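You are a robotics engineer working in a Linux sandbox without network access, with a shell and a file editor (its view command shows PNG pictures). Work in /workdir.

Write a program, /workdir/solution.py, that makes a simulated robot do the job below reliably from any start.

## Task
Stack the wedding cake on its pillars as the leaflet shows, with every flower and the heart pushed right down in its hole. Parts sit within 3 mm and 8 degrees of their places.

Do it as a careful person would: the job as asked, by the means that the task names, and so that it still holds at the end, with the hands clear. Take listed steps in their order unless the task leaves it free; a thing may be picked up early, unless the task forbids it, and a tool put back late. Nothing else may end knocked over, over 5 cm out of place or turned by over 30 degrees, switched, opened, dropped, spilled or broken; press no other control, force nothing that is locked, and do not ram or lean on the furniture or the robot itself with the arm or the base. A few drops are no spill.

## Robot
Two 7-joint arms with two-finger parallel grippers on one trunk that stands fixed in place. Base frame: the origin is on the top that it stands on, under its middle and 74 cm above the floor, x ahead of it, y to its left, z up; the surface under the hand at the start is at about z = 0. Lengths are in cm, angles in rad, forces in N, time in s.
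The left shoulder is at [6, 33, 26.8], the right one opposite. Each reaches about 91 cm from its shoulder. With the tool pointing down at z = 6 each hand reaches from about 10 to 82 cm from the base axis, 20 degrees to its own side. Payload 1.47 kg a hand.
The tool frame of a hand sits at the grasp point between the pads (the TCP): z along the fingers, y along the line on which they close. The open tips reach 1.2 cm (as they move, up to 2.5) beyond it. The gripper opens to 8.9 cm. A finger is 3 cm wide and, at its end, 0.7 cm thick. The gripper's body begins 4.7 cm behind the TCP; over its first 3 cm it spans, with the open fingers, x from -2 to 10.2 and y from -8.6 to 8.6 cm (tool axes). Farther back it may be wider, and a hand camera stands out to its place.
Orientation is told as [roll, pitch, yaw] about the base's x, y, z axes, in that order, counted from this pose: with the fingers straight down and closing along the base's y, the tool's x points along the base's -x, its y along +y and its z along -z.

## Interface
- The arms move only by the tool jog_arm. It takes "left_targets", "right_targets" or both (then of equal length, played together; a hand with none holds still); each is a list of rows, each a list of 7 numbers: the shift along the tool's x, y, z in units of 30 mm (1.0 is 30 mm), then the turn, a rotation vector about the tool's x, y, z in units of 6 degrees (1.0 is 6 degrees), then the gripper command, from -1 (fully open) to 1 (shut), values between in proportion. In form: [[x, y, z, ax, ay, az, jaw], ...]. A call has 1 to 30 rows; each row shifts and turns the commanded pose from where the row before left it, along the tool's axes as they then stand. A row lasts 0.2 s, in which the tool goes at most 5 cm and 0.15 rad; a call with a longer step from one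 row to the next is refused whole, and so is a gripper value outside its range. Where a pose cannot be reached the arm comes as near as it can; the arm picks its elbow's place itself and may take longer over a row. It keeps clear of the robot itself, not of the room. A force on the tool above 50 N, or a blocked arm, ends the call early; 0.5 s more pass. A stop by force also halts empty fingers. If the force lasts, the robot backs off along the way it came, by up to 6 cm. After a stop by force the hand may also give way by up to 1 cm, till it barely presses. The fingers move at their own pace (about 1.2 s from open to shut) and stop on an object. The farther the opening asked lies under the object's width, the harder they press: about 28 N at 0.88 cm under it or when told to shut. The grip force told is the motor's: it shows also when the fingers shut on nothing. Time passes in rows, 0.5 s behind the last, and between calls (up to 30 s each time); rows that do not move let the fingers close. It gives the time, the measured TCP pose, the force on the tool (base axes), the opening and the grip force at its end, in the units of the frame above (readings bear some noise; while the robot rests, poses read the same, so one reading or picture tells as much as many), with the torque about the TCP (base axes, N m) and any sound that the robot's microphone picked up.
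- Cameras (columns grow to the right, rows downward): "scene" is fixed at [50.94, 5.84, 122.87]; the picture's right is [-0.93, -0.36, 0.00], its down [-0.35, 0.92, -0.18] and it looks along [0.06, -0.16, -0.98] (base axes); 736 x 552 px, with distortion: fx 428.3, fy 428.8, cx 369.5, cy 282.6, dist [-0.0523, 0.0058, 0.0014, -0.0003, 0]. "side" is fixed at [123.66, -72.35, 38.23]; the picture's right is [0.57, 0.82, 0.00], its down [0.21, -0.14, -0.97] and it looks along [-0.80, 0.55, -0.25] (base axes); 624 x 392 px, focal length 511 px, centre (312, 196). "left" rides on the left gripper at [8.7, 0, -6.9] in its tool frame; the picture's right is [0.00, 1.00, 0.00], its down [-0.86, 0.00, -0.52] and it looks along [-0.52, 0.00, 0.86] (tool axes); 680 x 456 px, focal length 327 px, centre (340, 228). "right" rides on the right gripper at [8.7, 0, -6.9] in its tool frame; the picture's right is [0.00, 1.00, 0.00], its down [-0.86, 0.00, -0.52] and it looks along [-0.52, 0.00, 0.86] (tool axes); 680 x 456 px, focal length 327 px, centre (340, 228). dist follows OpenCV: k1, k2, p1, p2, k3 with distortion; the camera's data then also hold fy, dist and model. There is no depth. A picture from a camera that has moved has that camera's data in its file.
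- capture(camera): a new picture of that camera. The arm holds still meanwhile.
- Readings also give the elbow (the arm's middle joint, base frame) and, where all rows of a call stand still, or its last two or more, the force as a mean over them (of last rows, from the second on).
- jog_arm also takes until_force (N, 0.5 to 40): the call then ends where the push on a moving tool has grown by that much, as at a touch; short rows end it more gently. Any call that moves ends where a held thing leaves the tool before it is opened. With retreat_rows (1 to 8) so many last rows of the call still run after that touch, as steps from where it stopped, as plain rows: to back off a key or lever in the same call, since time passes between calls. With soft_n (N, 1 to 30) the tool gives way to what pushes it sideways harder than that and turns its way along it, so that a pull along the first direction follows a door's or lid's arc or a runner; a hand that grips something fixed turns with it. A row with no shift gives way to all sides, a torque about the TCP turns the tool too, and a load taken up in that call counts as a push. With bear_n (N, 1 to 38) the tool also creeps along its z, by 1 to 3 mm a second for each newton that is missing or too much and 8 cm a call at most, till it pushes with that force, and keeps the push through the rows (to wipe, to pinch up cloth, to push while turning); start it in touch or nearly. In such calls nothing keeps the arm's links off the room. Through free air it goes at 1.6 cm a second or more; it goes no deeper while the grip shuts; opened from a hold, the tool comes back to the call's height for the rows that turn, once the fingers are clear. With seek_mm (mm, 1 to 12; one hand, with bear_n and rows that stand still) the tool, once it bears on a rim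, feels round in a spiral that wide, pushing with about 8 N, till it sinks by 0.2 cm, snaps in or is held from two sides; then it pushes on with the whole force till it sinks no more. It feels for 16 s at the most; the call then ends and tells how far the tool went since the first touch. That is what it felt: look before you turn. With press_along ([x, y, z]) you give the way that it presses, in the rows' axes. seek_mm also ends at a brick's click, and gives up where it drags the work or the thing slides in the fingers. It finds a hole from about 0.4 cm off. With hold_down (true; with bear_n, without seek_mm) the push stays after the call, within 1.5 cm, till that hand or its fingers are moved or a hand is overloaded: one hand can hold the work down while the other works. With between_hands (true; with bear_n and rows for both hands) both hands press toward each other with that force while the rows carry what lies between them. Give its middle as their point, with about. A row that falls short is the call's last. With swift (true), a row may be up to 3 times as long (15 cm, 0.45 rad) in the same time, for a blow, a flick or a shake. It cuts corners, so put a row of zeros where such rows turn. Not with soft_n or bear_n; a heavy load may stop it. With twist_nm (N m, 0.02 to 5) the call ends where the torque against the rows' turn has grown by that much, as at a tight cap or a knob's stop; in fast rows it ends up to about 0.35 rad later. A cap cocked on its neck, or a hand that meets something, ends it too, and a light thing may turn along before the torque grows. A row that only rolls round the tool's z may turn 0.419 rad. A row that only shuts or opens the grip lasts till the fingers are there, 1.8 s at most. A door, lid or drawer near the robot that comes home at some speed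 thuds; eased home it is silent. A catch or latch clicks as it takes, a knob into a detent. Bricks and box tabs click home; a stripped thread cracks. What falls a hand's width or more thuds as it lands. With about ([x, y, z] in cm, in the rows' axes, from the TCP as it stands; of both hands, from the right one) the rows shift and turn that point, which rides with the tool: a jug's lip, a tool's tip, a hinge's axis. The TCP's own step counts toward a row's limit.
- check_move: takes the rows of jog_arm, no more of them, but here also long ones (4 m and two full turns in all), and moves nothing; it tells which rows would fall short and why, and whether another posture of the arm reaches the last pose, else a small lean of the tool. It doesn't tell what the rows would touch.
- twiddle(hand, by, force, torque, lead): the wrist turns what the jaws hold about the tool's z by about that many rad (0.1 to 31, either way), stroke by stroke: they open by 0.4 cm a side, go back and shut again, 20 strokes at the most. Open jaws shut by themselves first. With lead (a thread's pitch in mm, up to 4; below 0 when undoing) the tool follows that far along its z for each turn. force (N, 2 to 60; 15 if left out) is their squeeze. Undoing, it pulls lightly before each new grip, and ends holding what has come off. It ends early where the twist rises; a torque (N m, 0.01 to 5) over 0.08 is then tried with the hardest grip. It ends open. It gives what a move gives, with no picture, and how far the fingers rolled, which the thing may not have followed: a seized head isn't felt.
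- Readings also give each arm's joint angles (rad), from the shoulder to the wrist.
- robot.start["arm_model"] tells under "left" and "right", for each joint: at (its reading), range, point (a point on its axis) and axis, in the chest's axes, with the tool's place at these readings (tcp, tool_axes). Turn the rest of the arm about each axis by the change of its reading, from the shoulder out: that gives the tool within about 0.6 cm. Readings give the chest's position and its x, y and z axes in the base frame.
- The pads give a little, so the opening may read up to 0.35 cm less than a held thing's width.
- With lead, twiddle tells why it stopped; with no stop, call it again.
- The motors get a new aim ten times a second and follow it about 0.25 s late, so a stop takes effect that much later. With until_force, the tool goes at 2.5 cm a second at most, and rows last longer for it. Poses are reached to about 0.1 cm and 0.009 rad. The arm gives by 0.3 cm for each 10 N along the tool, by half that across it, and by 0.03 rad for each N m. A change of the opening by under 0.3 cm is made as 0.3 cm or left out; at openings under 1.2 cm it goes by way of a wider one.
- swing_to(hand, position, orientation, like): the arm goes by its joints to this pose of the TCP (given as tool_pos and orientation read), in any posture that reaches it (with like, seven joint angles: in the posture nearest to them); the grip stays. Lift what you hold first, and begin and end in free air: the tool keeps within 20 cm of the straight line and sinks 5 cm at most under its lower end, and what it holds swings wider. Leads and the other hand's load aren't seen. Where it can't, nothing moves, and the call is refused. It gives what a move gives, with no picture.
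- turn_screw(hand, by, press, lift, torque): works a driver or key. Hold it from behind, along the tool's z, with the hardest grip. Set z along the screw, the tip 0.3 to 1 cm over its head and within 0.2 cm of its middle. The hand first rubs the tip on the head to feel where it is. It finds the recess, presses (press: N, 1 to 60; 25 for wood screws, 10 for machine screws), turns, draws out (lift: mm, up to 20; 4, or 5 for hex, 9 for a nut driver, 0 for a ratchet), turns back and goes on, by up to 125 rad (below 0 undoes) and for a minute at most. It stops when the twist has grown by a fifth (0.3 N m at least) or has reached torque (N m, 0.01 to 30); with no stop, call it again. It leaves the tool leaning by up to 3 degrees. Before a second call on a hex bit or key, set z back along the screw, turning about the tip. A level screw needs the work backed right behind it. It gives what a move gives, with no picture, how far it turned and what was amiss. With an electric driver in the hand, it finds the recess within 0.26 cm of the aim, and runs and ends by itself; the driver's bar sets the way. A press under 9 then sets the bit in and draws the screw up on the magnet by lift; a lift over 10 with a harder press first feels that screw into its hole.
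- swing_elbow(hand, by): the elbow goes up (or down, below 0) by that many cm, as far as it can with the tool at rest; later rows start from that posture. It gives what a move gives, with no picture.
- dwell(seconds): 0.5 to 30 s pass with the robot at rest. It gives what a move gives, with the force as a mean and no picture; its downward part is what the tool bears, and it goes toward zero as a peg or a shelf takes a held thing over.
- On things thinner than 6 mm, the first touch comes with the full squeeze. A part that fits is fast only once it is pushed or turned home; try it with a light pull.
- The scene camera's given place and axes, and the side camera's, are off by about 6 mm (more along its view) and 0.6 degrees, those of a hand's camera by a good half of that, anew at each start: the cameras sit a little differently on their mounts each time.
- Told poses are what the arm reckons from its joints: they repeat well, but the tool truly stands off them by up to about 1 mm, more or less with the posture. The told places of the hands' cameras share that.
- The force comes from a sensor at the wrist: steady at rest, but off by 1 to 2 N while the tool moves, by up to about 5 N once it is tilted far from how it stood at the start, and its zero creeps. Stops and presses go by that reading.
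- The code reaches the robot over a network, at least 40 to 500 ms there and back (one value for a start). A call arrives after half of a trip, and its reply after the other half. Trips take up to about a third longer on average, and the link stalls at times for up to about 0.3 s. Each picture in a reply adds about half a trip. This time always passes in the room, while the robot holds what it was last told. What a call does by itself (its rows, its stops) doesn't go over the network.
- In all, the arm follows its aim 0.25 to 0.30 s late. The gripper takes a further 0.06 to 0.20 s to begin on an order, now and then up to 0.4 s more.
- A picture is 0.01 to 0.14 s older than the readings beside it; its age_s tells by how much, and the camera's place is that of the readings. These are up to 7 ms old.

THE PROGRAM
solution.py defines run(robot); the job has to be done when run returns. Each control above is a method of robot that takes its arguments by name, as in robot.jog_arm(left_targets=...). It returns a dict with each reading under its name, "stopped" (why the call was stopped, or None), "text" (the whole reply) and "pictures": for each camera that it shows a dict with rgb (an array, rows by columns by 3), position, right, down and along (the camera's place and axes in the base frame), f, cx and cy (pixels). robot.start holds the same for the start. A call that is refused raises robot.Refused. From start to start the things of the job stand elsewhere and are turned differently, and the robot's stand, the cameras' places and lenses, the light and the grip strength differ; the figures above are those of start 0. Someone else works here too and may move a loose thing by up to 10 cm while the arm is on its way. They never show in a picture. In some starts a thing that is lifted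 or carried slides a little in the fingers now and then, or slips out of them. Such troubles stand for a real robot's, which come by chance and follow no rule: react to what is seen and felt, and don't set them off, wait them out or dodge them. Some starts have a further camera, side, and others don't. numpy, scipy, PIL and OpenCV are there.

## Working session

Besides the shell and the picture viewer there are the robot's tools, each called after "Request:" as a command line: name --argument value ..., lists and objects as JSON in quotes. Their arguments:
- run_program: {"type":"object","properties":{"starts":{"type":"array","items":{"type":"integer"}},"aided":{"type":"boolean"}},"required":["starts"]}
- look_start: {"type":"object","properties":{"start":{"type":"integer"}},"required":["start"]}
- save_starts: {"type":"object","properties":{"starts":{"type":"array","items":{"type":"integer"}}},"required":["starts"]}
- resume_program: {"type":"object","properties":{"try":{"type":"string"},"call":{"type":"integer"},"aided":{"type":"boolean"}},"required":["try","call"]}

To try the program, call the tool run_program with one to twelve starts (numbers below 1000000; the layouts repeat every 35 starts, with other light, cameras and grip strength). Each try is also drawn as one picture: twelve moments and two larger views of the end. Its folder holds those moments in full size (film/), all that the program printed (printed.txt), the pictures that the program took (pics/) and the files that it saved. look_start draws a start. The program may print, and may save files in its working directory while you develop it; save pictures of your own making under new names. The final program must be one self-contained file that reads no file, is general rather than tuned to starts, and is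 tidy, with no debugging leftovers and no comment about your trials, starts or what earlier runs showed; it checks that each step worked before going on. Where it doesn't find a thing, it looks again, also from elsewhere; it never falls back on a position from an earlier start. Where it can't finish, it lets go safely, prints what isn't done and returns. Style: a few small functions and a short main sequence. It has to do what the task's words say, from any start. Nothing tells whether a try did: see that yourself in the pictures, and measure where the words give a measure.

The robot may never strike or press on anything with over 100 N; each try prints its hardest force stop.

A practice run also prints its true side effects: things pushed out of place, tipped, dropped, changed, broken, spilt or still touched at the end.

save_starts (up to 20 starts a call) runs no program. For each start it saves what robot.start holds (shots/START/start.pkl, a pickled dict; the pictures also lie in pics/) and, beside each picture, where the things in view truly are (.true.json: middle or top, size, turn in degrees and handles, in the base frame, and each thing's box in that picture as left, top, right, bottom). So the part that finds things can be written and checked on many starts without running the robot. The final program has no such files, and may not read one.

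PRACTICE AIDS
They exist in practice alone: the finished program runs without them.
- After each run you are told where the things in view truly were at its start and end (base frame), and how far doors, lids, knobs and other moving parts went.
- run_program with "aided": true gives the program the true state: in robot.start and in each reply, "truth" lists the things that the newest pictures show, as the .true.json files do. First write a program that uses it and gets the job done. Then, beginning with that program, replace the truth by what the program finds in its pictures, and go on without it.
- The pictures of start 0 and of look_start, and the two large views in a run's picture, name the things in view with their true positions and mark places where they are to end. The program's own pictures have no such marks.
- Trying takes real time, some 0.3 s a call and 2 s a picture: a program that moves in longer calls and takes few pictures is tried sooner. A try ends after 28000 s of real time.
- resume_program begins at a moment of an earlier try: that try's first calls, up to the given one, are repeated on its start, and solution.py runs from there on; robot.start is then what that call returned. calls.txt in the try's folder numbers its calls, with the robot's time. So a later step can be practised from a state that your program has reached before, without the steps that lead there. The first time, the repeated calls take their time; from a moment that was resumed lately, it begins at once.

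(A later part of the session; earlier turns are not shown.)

Request:
run_program --starts '[749389,327963,885732,446206,946990,826871,883560,782786,642887,68282,569022,924913]'

```text
start 749389: the program ran to its end; ended at 815 s after 402 calls; force stops 0; side effects: none; picture: runs/028_start749389/film.png
truly, at the start (base frame, cm): bottom cake tier middle [44.5, -9.9, 4.4], turned 139.0 degrees; large sugar rose middle [69.4, -36.6, 3.6], turned 135.0 degrees; large sugar rose middle [65.2, -32.4, 3.6], turned 135.0 degrees; large sugar rose middle [61.0, -28.1, 3.6], turned 135.0 degrees; long cake pillar middle [65.5, -40.6, 7.4], turned 135.0 degrees; long cake pillar middle [61.2, -36.3, 7.4], turned 135.0 degrees; long cake pillar middle [57.0, -32.1, 7.4], turned 135.0 degrees; middle cake tier middle [24.5, 8.0, 7.0], turned 139.0 degrees; small sugar rose middle [73.4, -32.7, 3.4], turned 135.0 degrees; small sugar rose middle [69.2, -28.4, 3.4], turned 135.0 degrees; small sugar rose middle [64.9, -24.2, 3.4], turned 135.0 degrees; short cake pillar middle [60.7, -19.9, 6.6], turned 135.0 degrees; short cake pillar middle [56.7, -23.9, 6.6], turned 135.0 degrees; short cake pillar middle [52.7, -27.9, 6.6], turned 135.0 degrees; top cake tier middle [25.5, 28.3, 6.7], turned 139.0 degrees; yellow sugar daisy middle [77.4, -28.7, 3.2], turned 135.0 degrees
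truly, at the end (base frame, cm): bottom cake tier middle [44.5, -9.9, 4.4], turned 139.0 degrees; large sugar rose middle [49.4, -4.3, 8.7], turned 135.0 degrees; large sugar rose middle [37.1, -8.4, 8.7], turned 138.0 degrees; large sugar rose middle [46.9, -17.0, 8.7], turned 142.0 degrees; long cake pillar middle [42.5, -4.2, 7.8], turned 145.0 degrees; long cake pillar middle [50.4, -11.0, 7.7], turned 135.0 degrees; long cake pillar middle [40.5, -14.4, 7.7], turned 135.0 degrees; middle cake tier middle [44.5, -9.9, 17.3], turned 139.0 degrees; small sugar rose middle [47.9, -6.0, 21.0], turned 138.0 degrees; small sugar rose middle [39.4, -8.9, 21.0], turned 137.0 degrees; small sugar rose middle [46.2, -14.8, 21.0], turned 135.0 degrees; short cake pillar middle [43.1, -5.8, 20.4], turned 151.0 degrees; short cake pillar middle [48.7, -10.7, 20.4], turned 150.0 degrees; short cake pillar middle [41.7, -13.1, 20.4], turned 152.0 degrees; top cake tier middle [44.6, -9.9, 28.8], turned 139.0 degrees; yellow sugar daisy middle [46.6, -7.6, 32.0], turned 137.0 degrees

start 327963: the program ran to its end; ended at 572 s after 358 calls; force stops 0; side effects: none; picture: runs/028_start327963/film.png
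truly, at the start (base frame, cm): bottom cake tier middle [47.8, -5.7, 4.4], turned 131.0 degrees; large sugar rose middle [69.4, -36.6, 3.6], turned 135.0 degrees; large sugar rose middle [65.2, -32.4, 3.6], turned 135.0 degrees; large sugar rose middle [61.0, -28.1, 3.6], turned 135.0 degrees; long cake pillar middle [65.5, -40.6, 7.4], turned 135.0 degrees; long cake pillar middle [61.2, -36.3, 7.4], turned 135.0 degrees; long cake pillar middle [57.0, -32.1, 7.4], turned 135.0 degrees; middle cake tier middle [23.3, 7.3, 7.0], turned 134.0 degrees; small sugar rose middle [73.4, -32.7, 3.4], turned 135.0 degrees; small sugar rose middle [69.2, -28.4, 3.4], turned 135.0 degrees; small sugar rose middle [64.9, -24.2, 3.4], turned 135.0 degrees; short cake pillar middle [60.7, -19.9, 6.6], turned 135.0 degrees; short cake pillar middle [56.7, -23.9, 6.6], turned 135.0 degrees; short cake pillar middle [52.7, -27.9, 6.6], turned 135.0 degrees; top cake tier middle [26.1, 27.4, 6.7], turned 134.0 degrees; yellow sugar daisy middle [77.4, -28.7, 3.2], turned 135.0 degrees
truly, at the end (base frame, cm): bottom cake tier middle [47.7, -5.7, 4.4], turned 131.0 degrees; large sugar rose middle [53.4, -0.8, 8.7], turned 139.0 degrees; large sugar rose middle [40.6, -3.3, 8.7], turned 135.0 degrees; large sugar rose middle [49.1, -13.1, 8.7], turned 135.0 degrees; long cake pillar middle [46.6, 0.1, 7.7], turned 133.0 degrees; long cake pillar middle [53.4, -7.7, 7.7], turned 134.0 degrees; long cake pillar middle [43.2, -9.7, 7.8], turned 134.0 degrees; middle cake tier middle [47.8, -5.7, 17.3], turned 131.0 degrees; small sugar rose middle [51.8, -2.3, 21.0], turned 137.0 degrees; small sugar rose middle [42.9, -4.0, 21.0], turned 135.0 degrees; small sugar rose middle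 [48.7, -10.8, 21.0], turned 135.0 degrees; short cake pillar middle [47.0, -1.5, 20.4], turned 134.0 degrees; short cake pillar middle [51.8, -7.2, 20.4], turned 148.0 degrees; short cake pillar middle [44.5, -8.5, 20.4], turned 134.0 degrees; top cake tier middle [47.8, -5.7, 28.8], turned 131.0 degrees; yellow sugar daisy middle [50.1, -3.7, 32.0], turned 138.0 degrees

start 885732: the program ran to its end; ended at 671 s after 387 calls; force stops 0; side effects: none; picture: runs/028_start885732/film.png
truly, at the start (base frame, cm): bottom cake tier middle [45.9, -4.7, 4.4], turned -134.0 degrees; large sugar rose middle [69.4, -36.6, 3.6], turned 135.0 degrees; large sugar rose middle [65.2, -32.4, 3.6], turned 135.0 degrees; large sugar rose middle [61.0, -28.1, 3.6], turned 135.0 degrees; long cake pillar middle [65.5, -40.6, 7.4], turned 135.0 degrees; long cake pillar middle [61.2, -36.3, 7.4], turned 135.0 degrees; long cake pillar middle [57.0, -32.1, 7.4], turned 135.0 degrees; middle cake tier middle [20.2, 8.1, 7.0], turned 131.0 degrees; small sugar rose middle [62.1, -44.4, 2.2], turned -161.0 degrees; small sugar rose middle [52.2, -21.5, 2.2], turned 69.0 degrees; small sugar rose middle [64.9, -24.2, 3.4], turned 135.0 degrees; short cake pillar middle [60.7, -19.9, 6.6], turned 135.0 degrees; short cake pillar middle [56.7, -23.9, 6.6], turned 135.0 degrees; short cake pillar middle [52.7, -27.9, 6.6], turned 135.0 degrees; top cake tier middle [24.2, 28.0, 6.7], turned 131.0 degrees; yellow sugar daisy middle [77.4, -28.7, 3.2], turned 135.0 degrees
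truly, at the end (base frame, cm): bottom cake tier middle [45.9, -4.7, 4.4], turned -134.0 degrees; large sugar rose middle [40.5, 0.5, 8.7], turned 137.0 degrees; large sugar rose middle [53.1, -2.7, 8.7], turned 135.0 degrees; large sugar rose middle [44.1, -12.0, 8.7], turned 135.0 degrees; long cake pillar middle [47.4, 1.1, 7.8], turned 136.0 degrees; long cake pillar middle [40.1, -6.4, 7.7], turned 134.0 degrees; long cake pillar middle [50.2, -8.9, 7.7], turned 134.0 degrees; middle cake tier middle [45.9, -4.7, 17.3], turned 105.0 degrees; small sugar rose middle [44.6, -9.8, 21.0], turned 152.0 degrees; small sugar rose middle [50.9, -3.4, 21.0], turned 114.0 degrees; small sugar rose middle [42.2, -1.1, 21.0], turned 136.0 degrees; short cake pillar middle [47.0, -0.5, 20.4], turned 134.0 degrees; short cake pillar middle [41.7, -5.8, 20.4], turned 120.0 degrees; short cake pillar middle [48.9, -7.7, 20.4], turned 120.0 degrees; top cake tier middle [45.9, -4.7, 28.8], turned -135.0 degrees; yellow sugar daisy middle [43.7, -2.5, 32.0], turned 136.0 degrees

start 446206: the program ran to its end; ended at 568 s after 362 calls; force stops 0; side effects: none; picture: runs/028_start446206/film.png
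truly, at the start (base frame, cm): bottom cake tier middle [46.9, -7.7, 4.4], turned 135.0 degrees; large sugar rose middle [69.4, -36.6, 3.6], turned 135.0 degrees; large sugar rose middle [65.2, -32.4, 3.6], turned 135.0 degrees; large sugar rose middle [61.0, -28.1, 3.6], turned 135.0 degrees; long cake pillar middle [65.5, -40.6, 7.4], turned 135.0 degrees; long cake pillar middle [61.2, -36.3, 7.4], turned 135.0 degrees; long cake pillar middle [57.0, -32.1, 7.4], turned 135.0 degrees; middle cake tier middle [23.1, 6.1, 7.0], turned 139.0 degrees; small sugar rose middle [73.4, -32.7, 3.4], turned 135.0 degrees; small sugar rose middle [69.2, -28.4, 3.4], turned 135.0 degrees; small sugar rose middle [64.9, -24.2, 3.4], turned 135.0 degrees; short cake pillar middle [60.7, -19.9, 6.6], turned 135.0 degrees; short cake pillar middle [56.7, -23.9, 6.6], turned 135.0 degrees; short cake pillar middle [52.7, -27.9, 6.6], turned 135.0 degrees; top cake tier middle [24.1, 26.4, 6.7], turned 139.0 degrees; yellow sugar daisy middle [77.4, -28.7, 3.2], turned 135.0 degrees
truly, at the end (base frame, cm): bottom cake tier middle [46.9, -7.7, 4.4], turned 135.0 degrees; large sugar rose middle [52.2, -2.4, 8.7], turned 136.0 degrees; large sugar rose middle [39.6, -5.7, 8.7], turned 136.0 degrees; large sugar rose middle [48.8, -14.9, 8.7], turned 136.0 degrees; long cake pillar middle [45.4, -1.9, 7.7], turned 134.0 degrees; long cake pillar middle [52.7, -9.3, 7.7], turned 135.0 degrees; long cake pillar middle [42.6, -11.9, 7.7], turned 134.0 degrees; middle cake tier middle [46.9, -7.6, 17.3], turned 134.0 degrees; small sugar rose middle [50.6, -4.0, 21.0], turned 137.0 degrees; small sugar rose middle [41.9, -6.2, 21.0], turned 136.0 degrees; small sugar rose middle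 [48.2, -12.7, 21.0], turned 137.0 degrees; short cake pillar middle [45.8, -3.5, 20.4], turned 135.0 degrees; short cake pillar middle [51.0, -8.9, 20.4], turned 150.0 degrees; short cake pillar middle [43.8, -10.7, 20.4], turned 149.0 degrees; top cake tier middle [46.8, -7.7, 28.8], turned 134.0 degrees; yellow sugar daisy middle [49.1, -5.5, 32.0], turned 136.0 degrees

start 946990: the program ran to its end; ended at 760 s after 453 calls; force stops 0; side effects: none; picture: runs/028_start946990/film.png
truly, at the start (base frame, cm): bottom cake tier middle [46.6, -6.5, 4.4], turned 47.0 degrees; large sugar rose middle [69.4, -36.6, 3.6], turned 135.0 degrees; large sugar rose middle [65.2, -32.4, 3.6], turned 135.0 degrees; large sugar rose middle [61.0, -28.1, 3.6], turned 135.0 degrees; long cake pillar middle [65.5, -40.6, 7.4], turned 135.0 degrees; long cake pillar middle [61.2, -36.3, 7.4], turned 135.0 degrees; long cake pillar middle [57.0, -32.1, 7.4], turned 135.0 degrees; middle cake tier middle [23.1, 6.5, 7.0], turned 144.0 degrees; small sugar rose middle [73.4, -32.7, 3.4], turned 135.0 degrees; small sugar rose middle [61.3, -45.0, 2.2], turned -146.0 degrees; small sugar rose middle [64.9, -24.2, 3.4], turned 135.0 degrees; short cake pillar middle [60.7, -19.9, 6.6], turned 135.0 degrees; short cake pillar middle [56.7, -23.9, 6.6], turned 135.0 degrees; short cake pillar middle [52.7, -27.9, 6.6], turned 135.0 degrees; top cake tier middle [22.6, 26.8, 6.7], turned 144.0 degrees; yellow sugar daisy middle [77.4, -28.7, 3.2], turned 135.0 degrees
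truly, at the end (base frame, cm): bottom cake tier middle [46.6, -6.5, 4.4], turned 47.0 degrees; large sugar rose middle [48.3, 0.8, 8.7], turned 135.0 degrees; large sugar rose middle [39.5, -8.6, 8.7], turned 135.0 degrees; large sugar rose middle [52.1, -11.6, 8.7], turned 136.0 degrees; long cake pillar middle [42.3, -2.4, 7.7], turned 135.0 degrees; long cake pillar middle [52.4, -4.8, 7.7], turned 134.0 degrees; long cake pillar middle [45.3, -12.3, 7.8], turned 134.0 degrees; middle cake tier middle [46.7, -6.4, 17.3], turned 167.0 degrees; small sugar rose middle [47.9, -1.4, 21.0], turned 135.0 degrees; small sugar rose middle [50.5, -10.0, 21.0], turned -178.0 degrees; small sugar rose middle [41.7, -7.9, 21.0], turned 135.0 degrees; short cake pillar middle [43.6, -3.5, 20.4], turned 121.0 degrees; short cake pillar middle [50.9, -5.2, 20.4], turned 121.0 degrees; short cake pillar middle [45.7, -10.7, 20.4], turned 134.0 degrees; top cake tier middle [46.7, -6.5, 28.8], turned 167.0 degrees; yellow sugar daisy middle [47.4, -3.5, 32.0], turned 135.0 degrees
Stopped: the right hand has no room or reach there.
Not done: the top tier lacks heart.

start 826871: the program ran to its end; ended at 577 s after 345 calls; force stops 0; side effects: none; picture: runs/028_start826871/film.png
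truly, at the start (base frame, cm): bottom cake tier middle [42.0, -10.6, 4.4], turned 129.0 degrees; large sugar rose middle [65.9, -40.2, 3.6], turned 135.0 degrees; large sugar rose middle [61.7, -35.9, 3.6], turned 135.0 degrees; large sugar rose middle [57.4, -31.7, 3.6], turned 135.0 degrees; long cake pillar middle [61.9, -44.1, 7.4], turned 135.0 degrees; long cake pillar middle [57.7, -39.9, 7.4], turned 135.0 degrees; long cake pillar middle [53.5, -35.6, 7.4], turned 135.0 degrees; middle cake tier middle [19.4, 4.5, 7.0], turned 139.0 degrees; small sugar rose middle [69.9, -36.2, 3.4], turned 135.0 degrees; small sugar rose middle [65.6, -32.0, 3.4], turned 135.0 degrees; small sugar rose middle [61.4, -27.7, 3.4], turned 135.0 degrees; short cake pillar middle [57.1, -23.5, 6.6], turned 135.0 degrees; short cake pillar middle [53.2, -27.4, 6.6], turned 135.0 degrees; short cake pillar middle [49.2, -31.4, 6.6], turned 135.0 degrees; top cake tier middle [20.5, 24.8, 6.7], turned 139.0 degrees; yellow sugar daisy middle [73.8, -32.2, 3.2], turned 135.0 degrees
truly, at the end (base frame, cm): bottom cake tier middle [42.0, -10.6, 4.4], turned 129.0 degrees; large sugar rose middle [47.8, -5.8, 8.7], turned 135.0 degrees; large sugar rose middle [35.0, -7.9, 8.7], turned 136.0 degrees; large sugar rose middle [43.3, -17.9, 8.7], turned 136.0 degrees; long cake pillar middle [41.1, -4.6, 7.7], turned 135.0 degrees; long cake pillar middle [47.6, -12.7, 7.8], turned 135.0 degrees; long cake pillar middle [37.4, -14.4, 7.7], turned 135.0 degrees; middle cake tier middle [42.0, -10.5, 17.3], turned 129.0 degrees; small sugar rose middle [46.0, -7.2, 21.0], turned 136.0 degrees; small sugar rose middle [37.2, -8.7, 21.0], turned 135.0 degrees; small sugar rose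 middle [42.9, -15.6, 21.0], turned 138.0 degrees; short cake pillar middle [41.3, -6.2, 20.4], turned 135.0 degrees; short cake pillar middle [46.0, -12.0, 20.4], turned 150.0 degrees; short cake pillar middle [38.6, -13.2, 20.4], turned 134.0 degrees; top cake tier middle [42.0, -10.5, 28.8], turned 129.0 degrees; yellow sugar daisy middle [44.4, -8.6, 32.0], turned 135.0 degrees

start 883560: the program ran to its end; ended at 585 s after 343 calls; force stops 0; side effects: none; picture: runs/028_start883560/film.png
truly, at the start (base frame, cm): bottom cake tier middle [48.5, -4.8, 4.4], turned -126.0 degrees; large sugar rose middle [69.4, -36.6, 3.6], turned 135.0 degrees; large sugar rose middle [65.2, -32.4, 3.6], turned 135.0 degrees; large sugar rose middle [61.0, -28.1, 3.6], turned 135.0 degrees; long cake pillar middle [65.5, -40.6, 7.4], turned 135.0 degrees; long cake pillar middle [61.2, -36.3, 7.4], turned 135.0 degrees; long cake pillar middle [57.0, -32.1, 7.4], turned 135.0 degrees; middle cake tier middle [22.7, 7.1, 7.0], turned 137.0 degrees; small sugar rose middle [73.4, -32.7, 3.4], turned 135.0 degrees; small sugar rose middle [69.2, -28.4, 3.4], turned 135.0 degrees; small sugar rose middle [64.9, -24.2, 3.4], turned 135.0 degrees; short cake pillar middle [60.7, -19.9, 6.6], turned 135.0 degrees; short cake pillar middle [56.7, -23.9, 6.6], turned 135.0 degrees; short cake pillar middle [52.7, -27.9, 6.6], turned 135.0 degrees; top cake tier middle [24.3, 27.3, 6.7], turned 137.0 degrees; yellow sugar daisy middle [77.4, -28.7, 3.2], turned 135.0 degrees
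truly, at the end (base frame, cm): bottom cake tier middle [48.5, -4.8, 4.4], turned -126.0 degrees; large sugar rose middle [42.4, -0.3, 8.7], turned 137.0 degrees; large sugar rose middle [55.3, -1.8, 8.7], turned 136.0 degrees; large sugar rose middle [47.6, -12.2, 8.7], turned 135.0 degrees; long cake pillar middle [49.2, 1.2, 7.7], turned 134.0 degrees; long cake pillar middle [43.0, -7.2, 7.7], turned 135.0 degrees; long cake pillar middle [53.4, -8.4, 7.7], turned 134.0 degrees; middle cake tier middle [48.5, -4.8, 17.3], turned 114.0 degrees; small sugar rose middle [44.4, -1.7, 21.0], turned 136.0 degrees; small sugar rose middle [53.3, -2.7, 21.0], turned 135.0 degrees; small sugar rose middle [48.0, -9.9, 21.0], turned 136.0 degrees; short cake pillar middle [49.1, -0.5, 20.4], turned 133.0 degrees; short cake pillar middle [44.6, -6.5, 20.4], turned 135.0 degrees; short cake pillar middle [52.0, -7.3, 20.4], turned 135.0 degrees; top cake tier middle [48.6, -4.7, 28.8], turned -126.0 degrees; yellow sugar daisy middle [46.0, -2.9, 32.0], turned 137.0 degrees

start 782786: the program ran to its end; ended at 622 s after 390 calls; force stops 0; side effects: none; picture: runs/028_start782786/film.png
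truly, at the start (base frame, cm): bottom cake tier middle [44.7, -7.3, 4.4], turned 137.0 degrees; large sugar rose middle [69.4, -36.6, 3.6], turned 135.0 degrees; large sugar rose middle [65.2, -32.4, 3.6], turned 135.0 degrees; large sugar rose middle [61.0, -28.1, 3.6], turned 135.0 degrees; long cake pillar middle [65.5, -40.6, 7.4], turned 135.0 degrees; long cake pillar middle [61.2, -36.3, 7.4], turned 135.0 degrees; long cake pillar middle [57.0, -32.1, 7.4], turned 135.0 degrees; middle cake tier middle [22.9, 5.6, 7.0], turned 139.0 degrees; small sugar rose middle [72.6, -7.8, 2.2], turned 3.0 degrees; small sugar rose middle [69.2, -28.4, 3.4], turned 135.0 degrees; small sugar rose middle [64.9, -24.2, 3.4], turned 135.0 degrees; short cake pillar middle [60.7, -19.9, 6.6], turned 135.0 degrees; short cake pillar middle [56.7, -23.9, 6.6], turned 135.0 degrees; short cake pillar middle [52.7, -27.9, 6.6], turned 135.0 degrees; top cake tier middle [24.0, 25.9, 6.7], turned 139.0 degrees; yellow sugar daisy middle [77.4, -28.7, 3.2], turned 135.0 degrees
truly, at the end (base frame, cm): bottom cake tier middle [44.7, -7.3, 4.4], turned 137.0 degrees; large sugar rose middle [49.9, -1.8, 8.7], turned 136.0 degrees; large sugar rose middle [37.4, -5.5, 8.7], turned 136.0 degrees; large sugar rose middle [46.9, -14.4, 8.7], turned 137.0 degrees; long cake pillar middle [43.0, -1.5, 7.7], turned 134.0 degrees; long cake pillar middle [50.6, -8.7, 7.7], turned 134.0 degrees; long cake pillar middle [40.6, -11.6, 7.7], turned 133.0 degrees; middle cake tier middle [44.7, -7.2, 17.3], turned 137.0 degrees; small sugar rose middle [46.2, -12.2, 21.0], turned -103.0 degrees; small sugar rose middle [48.3, -3.4, 21.0], turned 135.0 degrees; small sugar rose middle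 [39.7, -6.1, 21.0], turned 137.0 degrees; short cake pillar middle [43.5, -3.1, 20.4], turned 150.0 degrees; short cake pillar middle [49.0, -8.2, 20.4], turned 150.0 degrees; short cake pillar middle [41.8, -10.4, 20.4], turned 151.0 degrees; top cake tier middle [44.7, -7.2, 28.8], turned 137.0 degrees; yellow sugar daisy middle [46.8, -4.9, 32.0], turned 136.0 degrees

start 642887: the program ran to its end; ended at 608 s after 364 calls; force stops 0; side effects: none; picture: runs/028_start642887/film.png
truly, at the start (base frame, cm): bottom cake tier middle [43.6, -8.2, 4.4], turned 136.0 degrees; large sugar rose middle [69.4, -36.6, 3.6], turned 135.0 degrees; large sugar rose middle [65.2, -32.4, 3.6], turned 135.0 degrees; large sugar rose middle [61.0, -28.1, 3.6], turned 135.0 degrees; long cake pillar middle [65.5, -40.6, 7.4], turned 135.0 degrees; long cake pillar middle [61.2, -36.3, 7.4], turned 135.0 degrees; long cake pillar middle [57.0, -32.1, 7.4], turned 135.0 degrees; middle cake tier middle [22.5, 5.9, 7.0], turned 132.0 degrees; small sugar rose middle [73.4, -32.7, 3.4], turned 135.0 degrees; small sugar rose middle [69.2, -28.4, 3.4], turned 135.0 degrees; small sugar rose middle [64.9, -24.2, 3.4], turned 135.0 degrees; short cake pillar middle [60.7, -19.9, 6.6], turned 135.0 degrees; short cake pillar middle [56.7, -23.9, 6.6], turned 135.0 degrees; short cake pillar middle [52.7, -27.9, 6.6], turned 135.0 degrees; top cake tier middle [26.0, 25.9, 6.7], turned 132.0 degrees; yellow sugar daisy middle [77.4, -28.7, 3.2], turned 135.0 degrees
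truly, at the end (base frame, cm): bottom cake tier middle [43.6, -8.2, 4.4], turned 136.0 degrees; large sugar rose middle [48.7, -2.8, 8.7], turned 136.0 degrees; large sugar rose middle [36.3, -6.5, 8.7], turned 136.0 degrees; large sugar rose middle [45.6, -15.4, 8.7], turned 135.0 degrees; long cake pillar middle [41.9, -2.5, 7.7], turned 129.0 degrees; long cake pillar middle [49.4, -9.7, 7.8], turned 135.0 degrees; long cake pillar middle [39.4, -12.6, 7.7], turned 127.0 degrees; middle cake tier middle [43.5, -8.2, 17.3], turned 136.0 degrees; small sugar rose middle [47.1, -4.5, 21.0], turned 135.0 degrees; small sugar rose middle [38.5, -6.9, 21.0], turned 136.0 degrees; small sugar rose middle [44.9, -13.2, 21.0], turned 137.0 degrees; short cake pillar middle [42.3, -4.0, 20.4], turned 150.0 degrees; short cake pillar middle [47.7, -9.2, 20.4], turned 136.0 degrees; short cake pillar middle [40.5, -11.3, 20.4], turned 134.0 degrees; top cake tier middle [43.5, -8.2, 28.8], turned 136.0 degrees; yellow sugar daisy middle [45.6, -6.0, 32.0], turned 136.0 degrees

start 68282: the program ran to its end; ended at 616 s after 398 calls; force stops 0; side effects: none; picture: runs/028_start68282/film.png
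truly, at the start (base frame, cm): bottom cake tier middle [46.4, -7.7, 4.4], turned 136.0 degrees; large sugar rose middle [69.4, -36.6, 3.6], turned 135.0 degrees; large sugar rose middle [65.2, -32.4, 3.6], turned 135.0 degrees; large sugar rose middle [61.0, -28.1, 3.6], turned 135.0 degrees; long cake pillar middle [65.5, -40.6, 7.4], turned 135.0 degrees; long cake pillar middle [61.2, -36.3, 7.4], turned 135.0 degrees; long cake pillar middle [57.0, -32.1, 7.4], turned 135.0 degrees; middle cake tier middle [22.8, 5.8, 7.0], turned 133.0 degrees; small sugar rose middle [73.4, -32.7, 3.4], turned 135.0 degrees; small sugar rose middle [69.2, -28.4, 3.4], turned 135.0 degrees; small sugar rose middle [74.1, -9.2, 2.2], turned -59.0 degrees; short cake pillar middle [60.7, -19.9, 6.6], turned 135.0 degrees; short cake pillar middle [56.7, -23.9, 6.6], turned 135.0 degrees; short cake pillar middle [52.7, -27.9, 6.6], turned 135.0 degrees; top cake tier middle [25.9, 25.9, 6.7], turned 133.0 degrees; yellow sugar daisy middle [77.4, -28.7, 3.2], turned 135.0 degrees
truly, at the end (base frame, cm): bottom cake tier middle [46.4, -7.7, 4.4], turned 136.0 degrees; large sugar rose middle [51.6, -2.4, 8.7], turned 136.0 degrees; large sugar rose middle [39.2, -5.9, 8.7], turned 141.0 degrees; large sugar rose middle [48.4, -15.0, 8.7], turned 143.0 degrees; long cake pillar middle [44.8, -2.0, 7.7], turned 136.0 degrees; long cake pillar middle [52.2, -9.2, 7.8], turned 146.0 degrees; long cake pillar middle [42.2, -12.1, 7.7], turned 136.0 degrees; middle cake tier middle [46.3, -7.7, 17.3], turned 136.0 degrees; small sugar rose middle [49.9, -3.9, 21.0], turned 137.0 degrees; small sugar rose middle [41.3, -6.4, 21.0], turned 140.0 degrees; small sugar rose middle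 [47.7, -12.7, 21.0], turned -179.0 degrees; short cake pillar middle [45.2, -3.5, 20.4], turned 134.0 degrees; short cake pillar middle [50.5, -8.7, 20.4], turned 150.0 degrees; short cake pillar middle [43.3, -10.8, 20.4], turned 150.0 degrees; top cake tier middle [46.3, -7.7, 28.8], turned 136.0 degrees; yellow sugar daisy middle [48.5, -5.5, 32.0], turned 136.0 degrees

start 569022: the program ran to its end; ended at 582 s after 366 calls; force stops 0; side effects: none; picture: runs/028_start569022/film.png
truly, at the start (base frame, cm): bottom cake tier middle [44.4, -8.4, 4.4], turned 131.0 degrees; large sugar rose middle [61.8, -44.8, 2.4], turned 7.0 degrees; large sugar rose middle [65.2, -32.4, 3.6], turned 135.0 degrees; large sugar rose middle [61.0, -28.1, 3.6], turned 135.0 degrees; long cake pillar middle [65.5, -40.6, 7.4], turned 135.0 degrees; long cake pillar middle [61.2, -36.3, 7.4], turned 135.0 degrees; long cake pillar middle [57.0, -32.1, 7.4], turned 135.0 degrees; middle cake tier middle [23.8, 6.3, 7.0], turned 133.0 degrees; small sugar rose middle [73.4, -32.7, 3.4], turned 135.0 degrees; small sugar rose middle [69.2, -28.4, 3.4], turned 135.0 degrees; small sugar rose middle [64.9, -24.2, 3.4], turned 135.0 degrees; short cake pillar middle [60.7, -19.9, 6.6], turned 135.0 degrees; short cake pillar middle [56.7, -23.9, 6.6], turned 135.0 degrees; short cake pillar middle [52.7, -27.9, 6.6], turned 135.0 degrees; top cake tier middle [26.8, 26.4, 6.7], turned 133.0 degrees; yellow sugar daisy middle [77.4, -28.7, 3.2], turned 135.0 degrees
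truly, at the end (base frame, cm): bottom cake tier middle [44.4, -8.4, 4.4], turned 131.0 degrees; large sugar rose middle [45.8, -15.8, 8.7], turned -24.0 degrees; large sugar rose middle [50.1, -3.5, 8.7], turned 137.0 degrees; large sugar rose middle [37.3, -5.9, 8.7], turned 136.0 degrees; long cake pillar middle [43.2, -2.5, 7.7], turned 135.0 degrees; long cake pillar middle [50.0, -10.4, 7.7], turned 136.0 degrees; long cake pillar middle [39.8, -12.3, 7.7], turned 135.0 degrees; middle cake tier middle [44.3, -8.4, 17.3], turned 131.0 degrees; small sugar rose middle [48.3, -5.1, 21.0], turned 139.0 degrees; small sugar rose middle [39.4, -6.8, 21.0], turned 137.0 degrees; small sugar rose middle [45.3, -13.5, 21.0], turned 136.0 degrees; short cake pillar middle [43.5, -4.2, 20.4], turned 135.0 degrees; short cake pillar middle [48.4, -9.8, 20.4], turned 150.0 degrees; short cake pillar middle [41.0, -11.2, 20.4], turned 135.0 degrees; top cake tier middle [44.3, -8.4, 28.8], turned 131.0 degrees; yellow sugar daisy middle [46.7, -6.4, 32.0], turned 138.0 degrees

start 924913: the program ran to its end; ended at 560 s after 345 calls; force stops 0; side effects: none; picture: runs/028_start924913/film.png
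truly, at the start (base frame, cm): bottom cake tier middle [50.4, -3.8, 4.4], turned -139.0 degrees; large sugar rose middle [69.4, -36.6, 3.6], turned 135.0 degrees; large sugar rose middle [65.2, -32.4, 3.6], turned 135.0 degrees; large sugar rose middle [61.0, -28.1, 3.6], turned 135.0 degrees; long cake pillar middle [65.5, -40.6, 7.4], turned 135.0 degrees; long cake pillar middle [61.2, -36.3, 7.4], turned 135.0 degrees; long cake pillar middle [57.0, -32.1, 7.4], turned 135.0 degrees; middle cake tier middle [24.5, 6.3, 7.0], turned 141.0 degrees; small sugar rose middle [73.4, -32.7, 3.4], turned 135.0 degrees; small sugar rose middle [69.2, -28.4, 3.4], turned 135.0 degrees; small sugar rose middle [64.9, -24.2, 3.4], turned 135.0 degrees; short cake pillar middle [60.7, -19.9, 6.6], turned 135.0 degrees; short cake pillar middle [56.7, -23.9, 6.6], turned 135.0 degrees; short cake pillar middle [52.7, -27.9, 6.6], turned 135.0 degrees; top cake tier middle [24.8, 26.6, 6.7], turned 141.0 degrees; yellow sugar daisy middle [77.4, -28.7, 3.2], turned 135.0 degrees
truly, at the end (base frame, cm): bottom cake tier middle [50.3, -3.8, 4.4], turned -138.0 degrees; large sugar rose middle [45.3, 1.8, 8.7], turned 135.0 degrees; large sugar rose middle [57.6, -2.3, 8.7], turned 135.0 degrees; large sugar rose middle [48.0, -10.9, 8.7], turned 135.0 degrees; long cake pillar middle [52.2, 1.9, 7.7], turned 133.0 degrees; long cake pillar middle [44.4, -5.0, 7.7], turned 135.0 degrees; long cake pillar middle [54.3, -8.3, 7.7], turned 135.0 degrees; middle cake tier middle [50.4, -3.8, 17.3], turned -138.0 degrees; small sugar rose middle [46.9, 0.1, 21.0], turned 136.0 degrees; small sugar rose middle [55.5, -2.8, 21.0], turned 135.0 degrees; small sugar rose middle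 [48.7, -8.7, 21.0], turned 136.0 degrees; short cake pillar middle [51.7, 0.3, 20.4], turned 117.0 degrees; short cake pillar middle [46.1, -4.6, 20.4], turned 116.0 degrees; short cake pillar middle [53.2, -7.0, 20.4], turned 119.0 degrees; top cake tier middle [50.3, -3.8, 28.8], turned -137.0 degrees; yellow sugar daisy middle [48.2, -1.5, 32.0], turned 136.0 degrees
```

```bash
cd /workdir && ls runs | tail -15 && ls runs/028_start946990 && cat runs/028_start946990/printed.txt && tail -30 runs/028_start946990/calls.txt && ls runs/028_start946990/pics | tail -12; cmp solution.py tmp/release_028.py; wc -l src/*.py
```

```text
027_start674840
027_start736130
027_start758291
028_start327963
028_start446206
028_start569022
028_start642887
028_start68282
028_start749389
028_start782786
028_start826871
028_start883560
028_start885732
028_start924913
028_start946990
calls.txt
film
film.png
pics
printed.txt
solution.py
Stopped: the right hand has no room or reach there.
Not done: the top tier lacks heart.
422 704.0 s swing_to
423 704.2 s capture
424 709.6 s swing_to
425 709.8 s capture
426 713.2 s swing_to
427 713.4 s capture
428 716.5 s swing_to
429 716.7 s capture
430 721.2 s swing_to
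431 721.4 s capture
432 724.9 s swing_to
433 725.1 s capture
434 729.2 s swing_to
435 729.4 s capture
436 732.9 s swing_to
437 733.1 s capture
438 736.1 s swing_to
439 736.3 s capture
440 739.6 s swing_to
441 739.8 s capture
442 742.3 s swing_to
443 742.5 s capture
444 746.2 s swing_to
445 746.4 s capture
446 749.8 s swing_to
447 750.0 s capture
448 753.0 s swing_to
449 753.2 s capture
450 756.4 s swing_to
451 759.8 s swing_to
491_right.json
491_right.png
493_right.json
493_right.png
495_right.json
495_right.png
497_right.json
497_right.png
499_right.json
499_right.png
501_right.json
501_right.png
  184 src/a_kit.py
  310 src/b_arm.py
  376 src/c_see.py
  124 src/d_world.py
  365 src/e_parts.py
  207 src/f_tiers.py
   43 src/g_run.py
   60 src/z_dev.py
 1669 total
```

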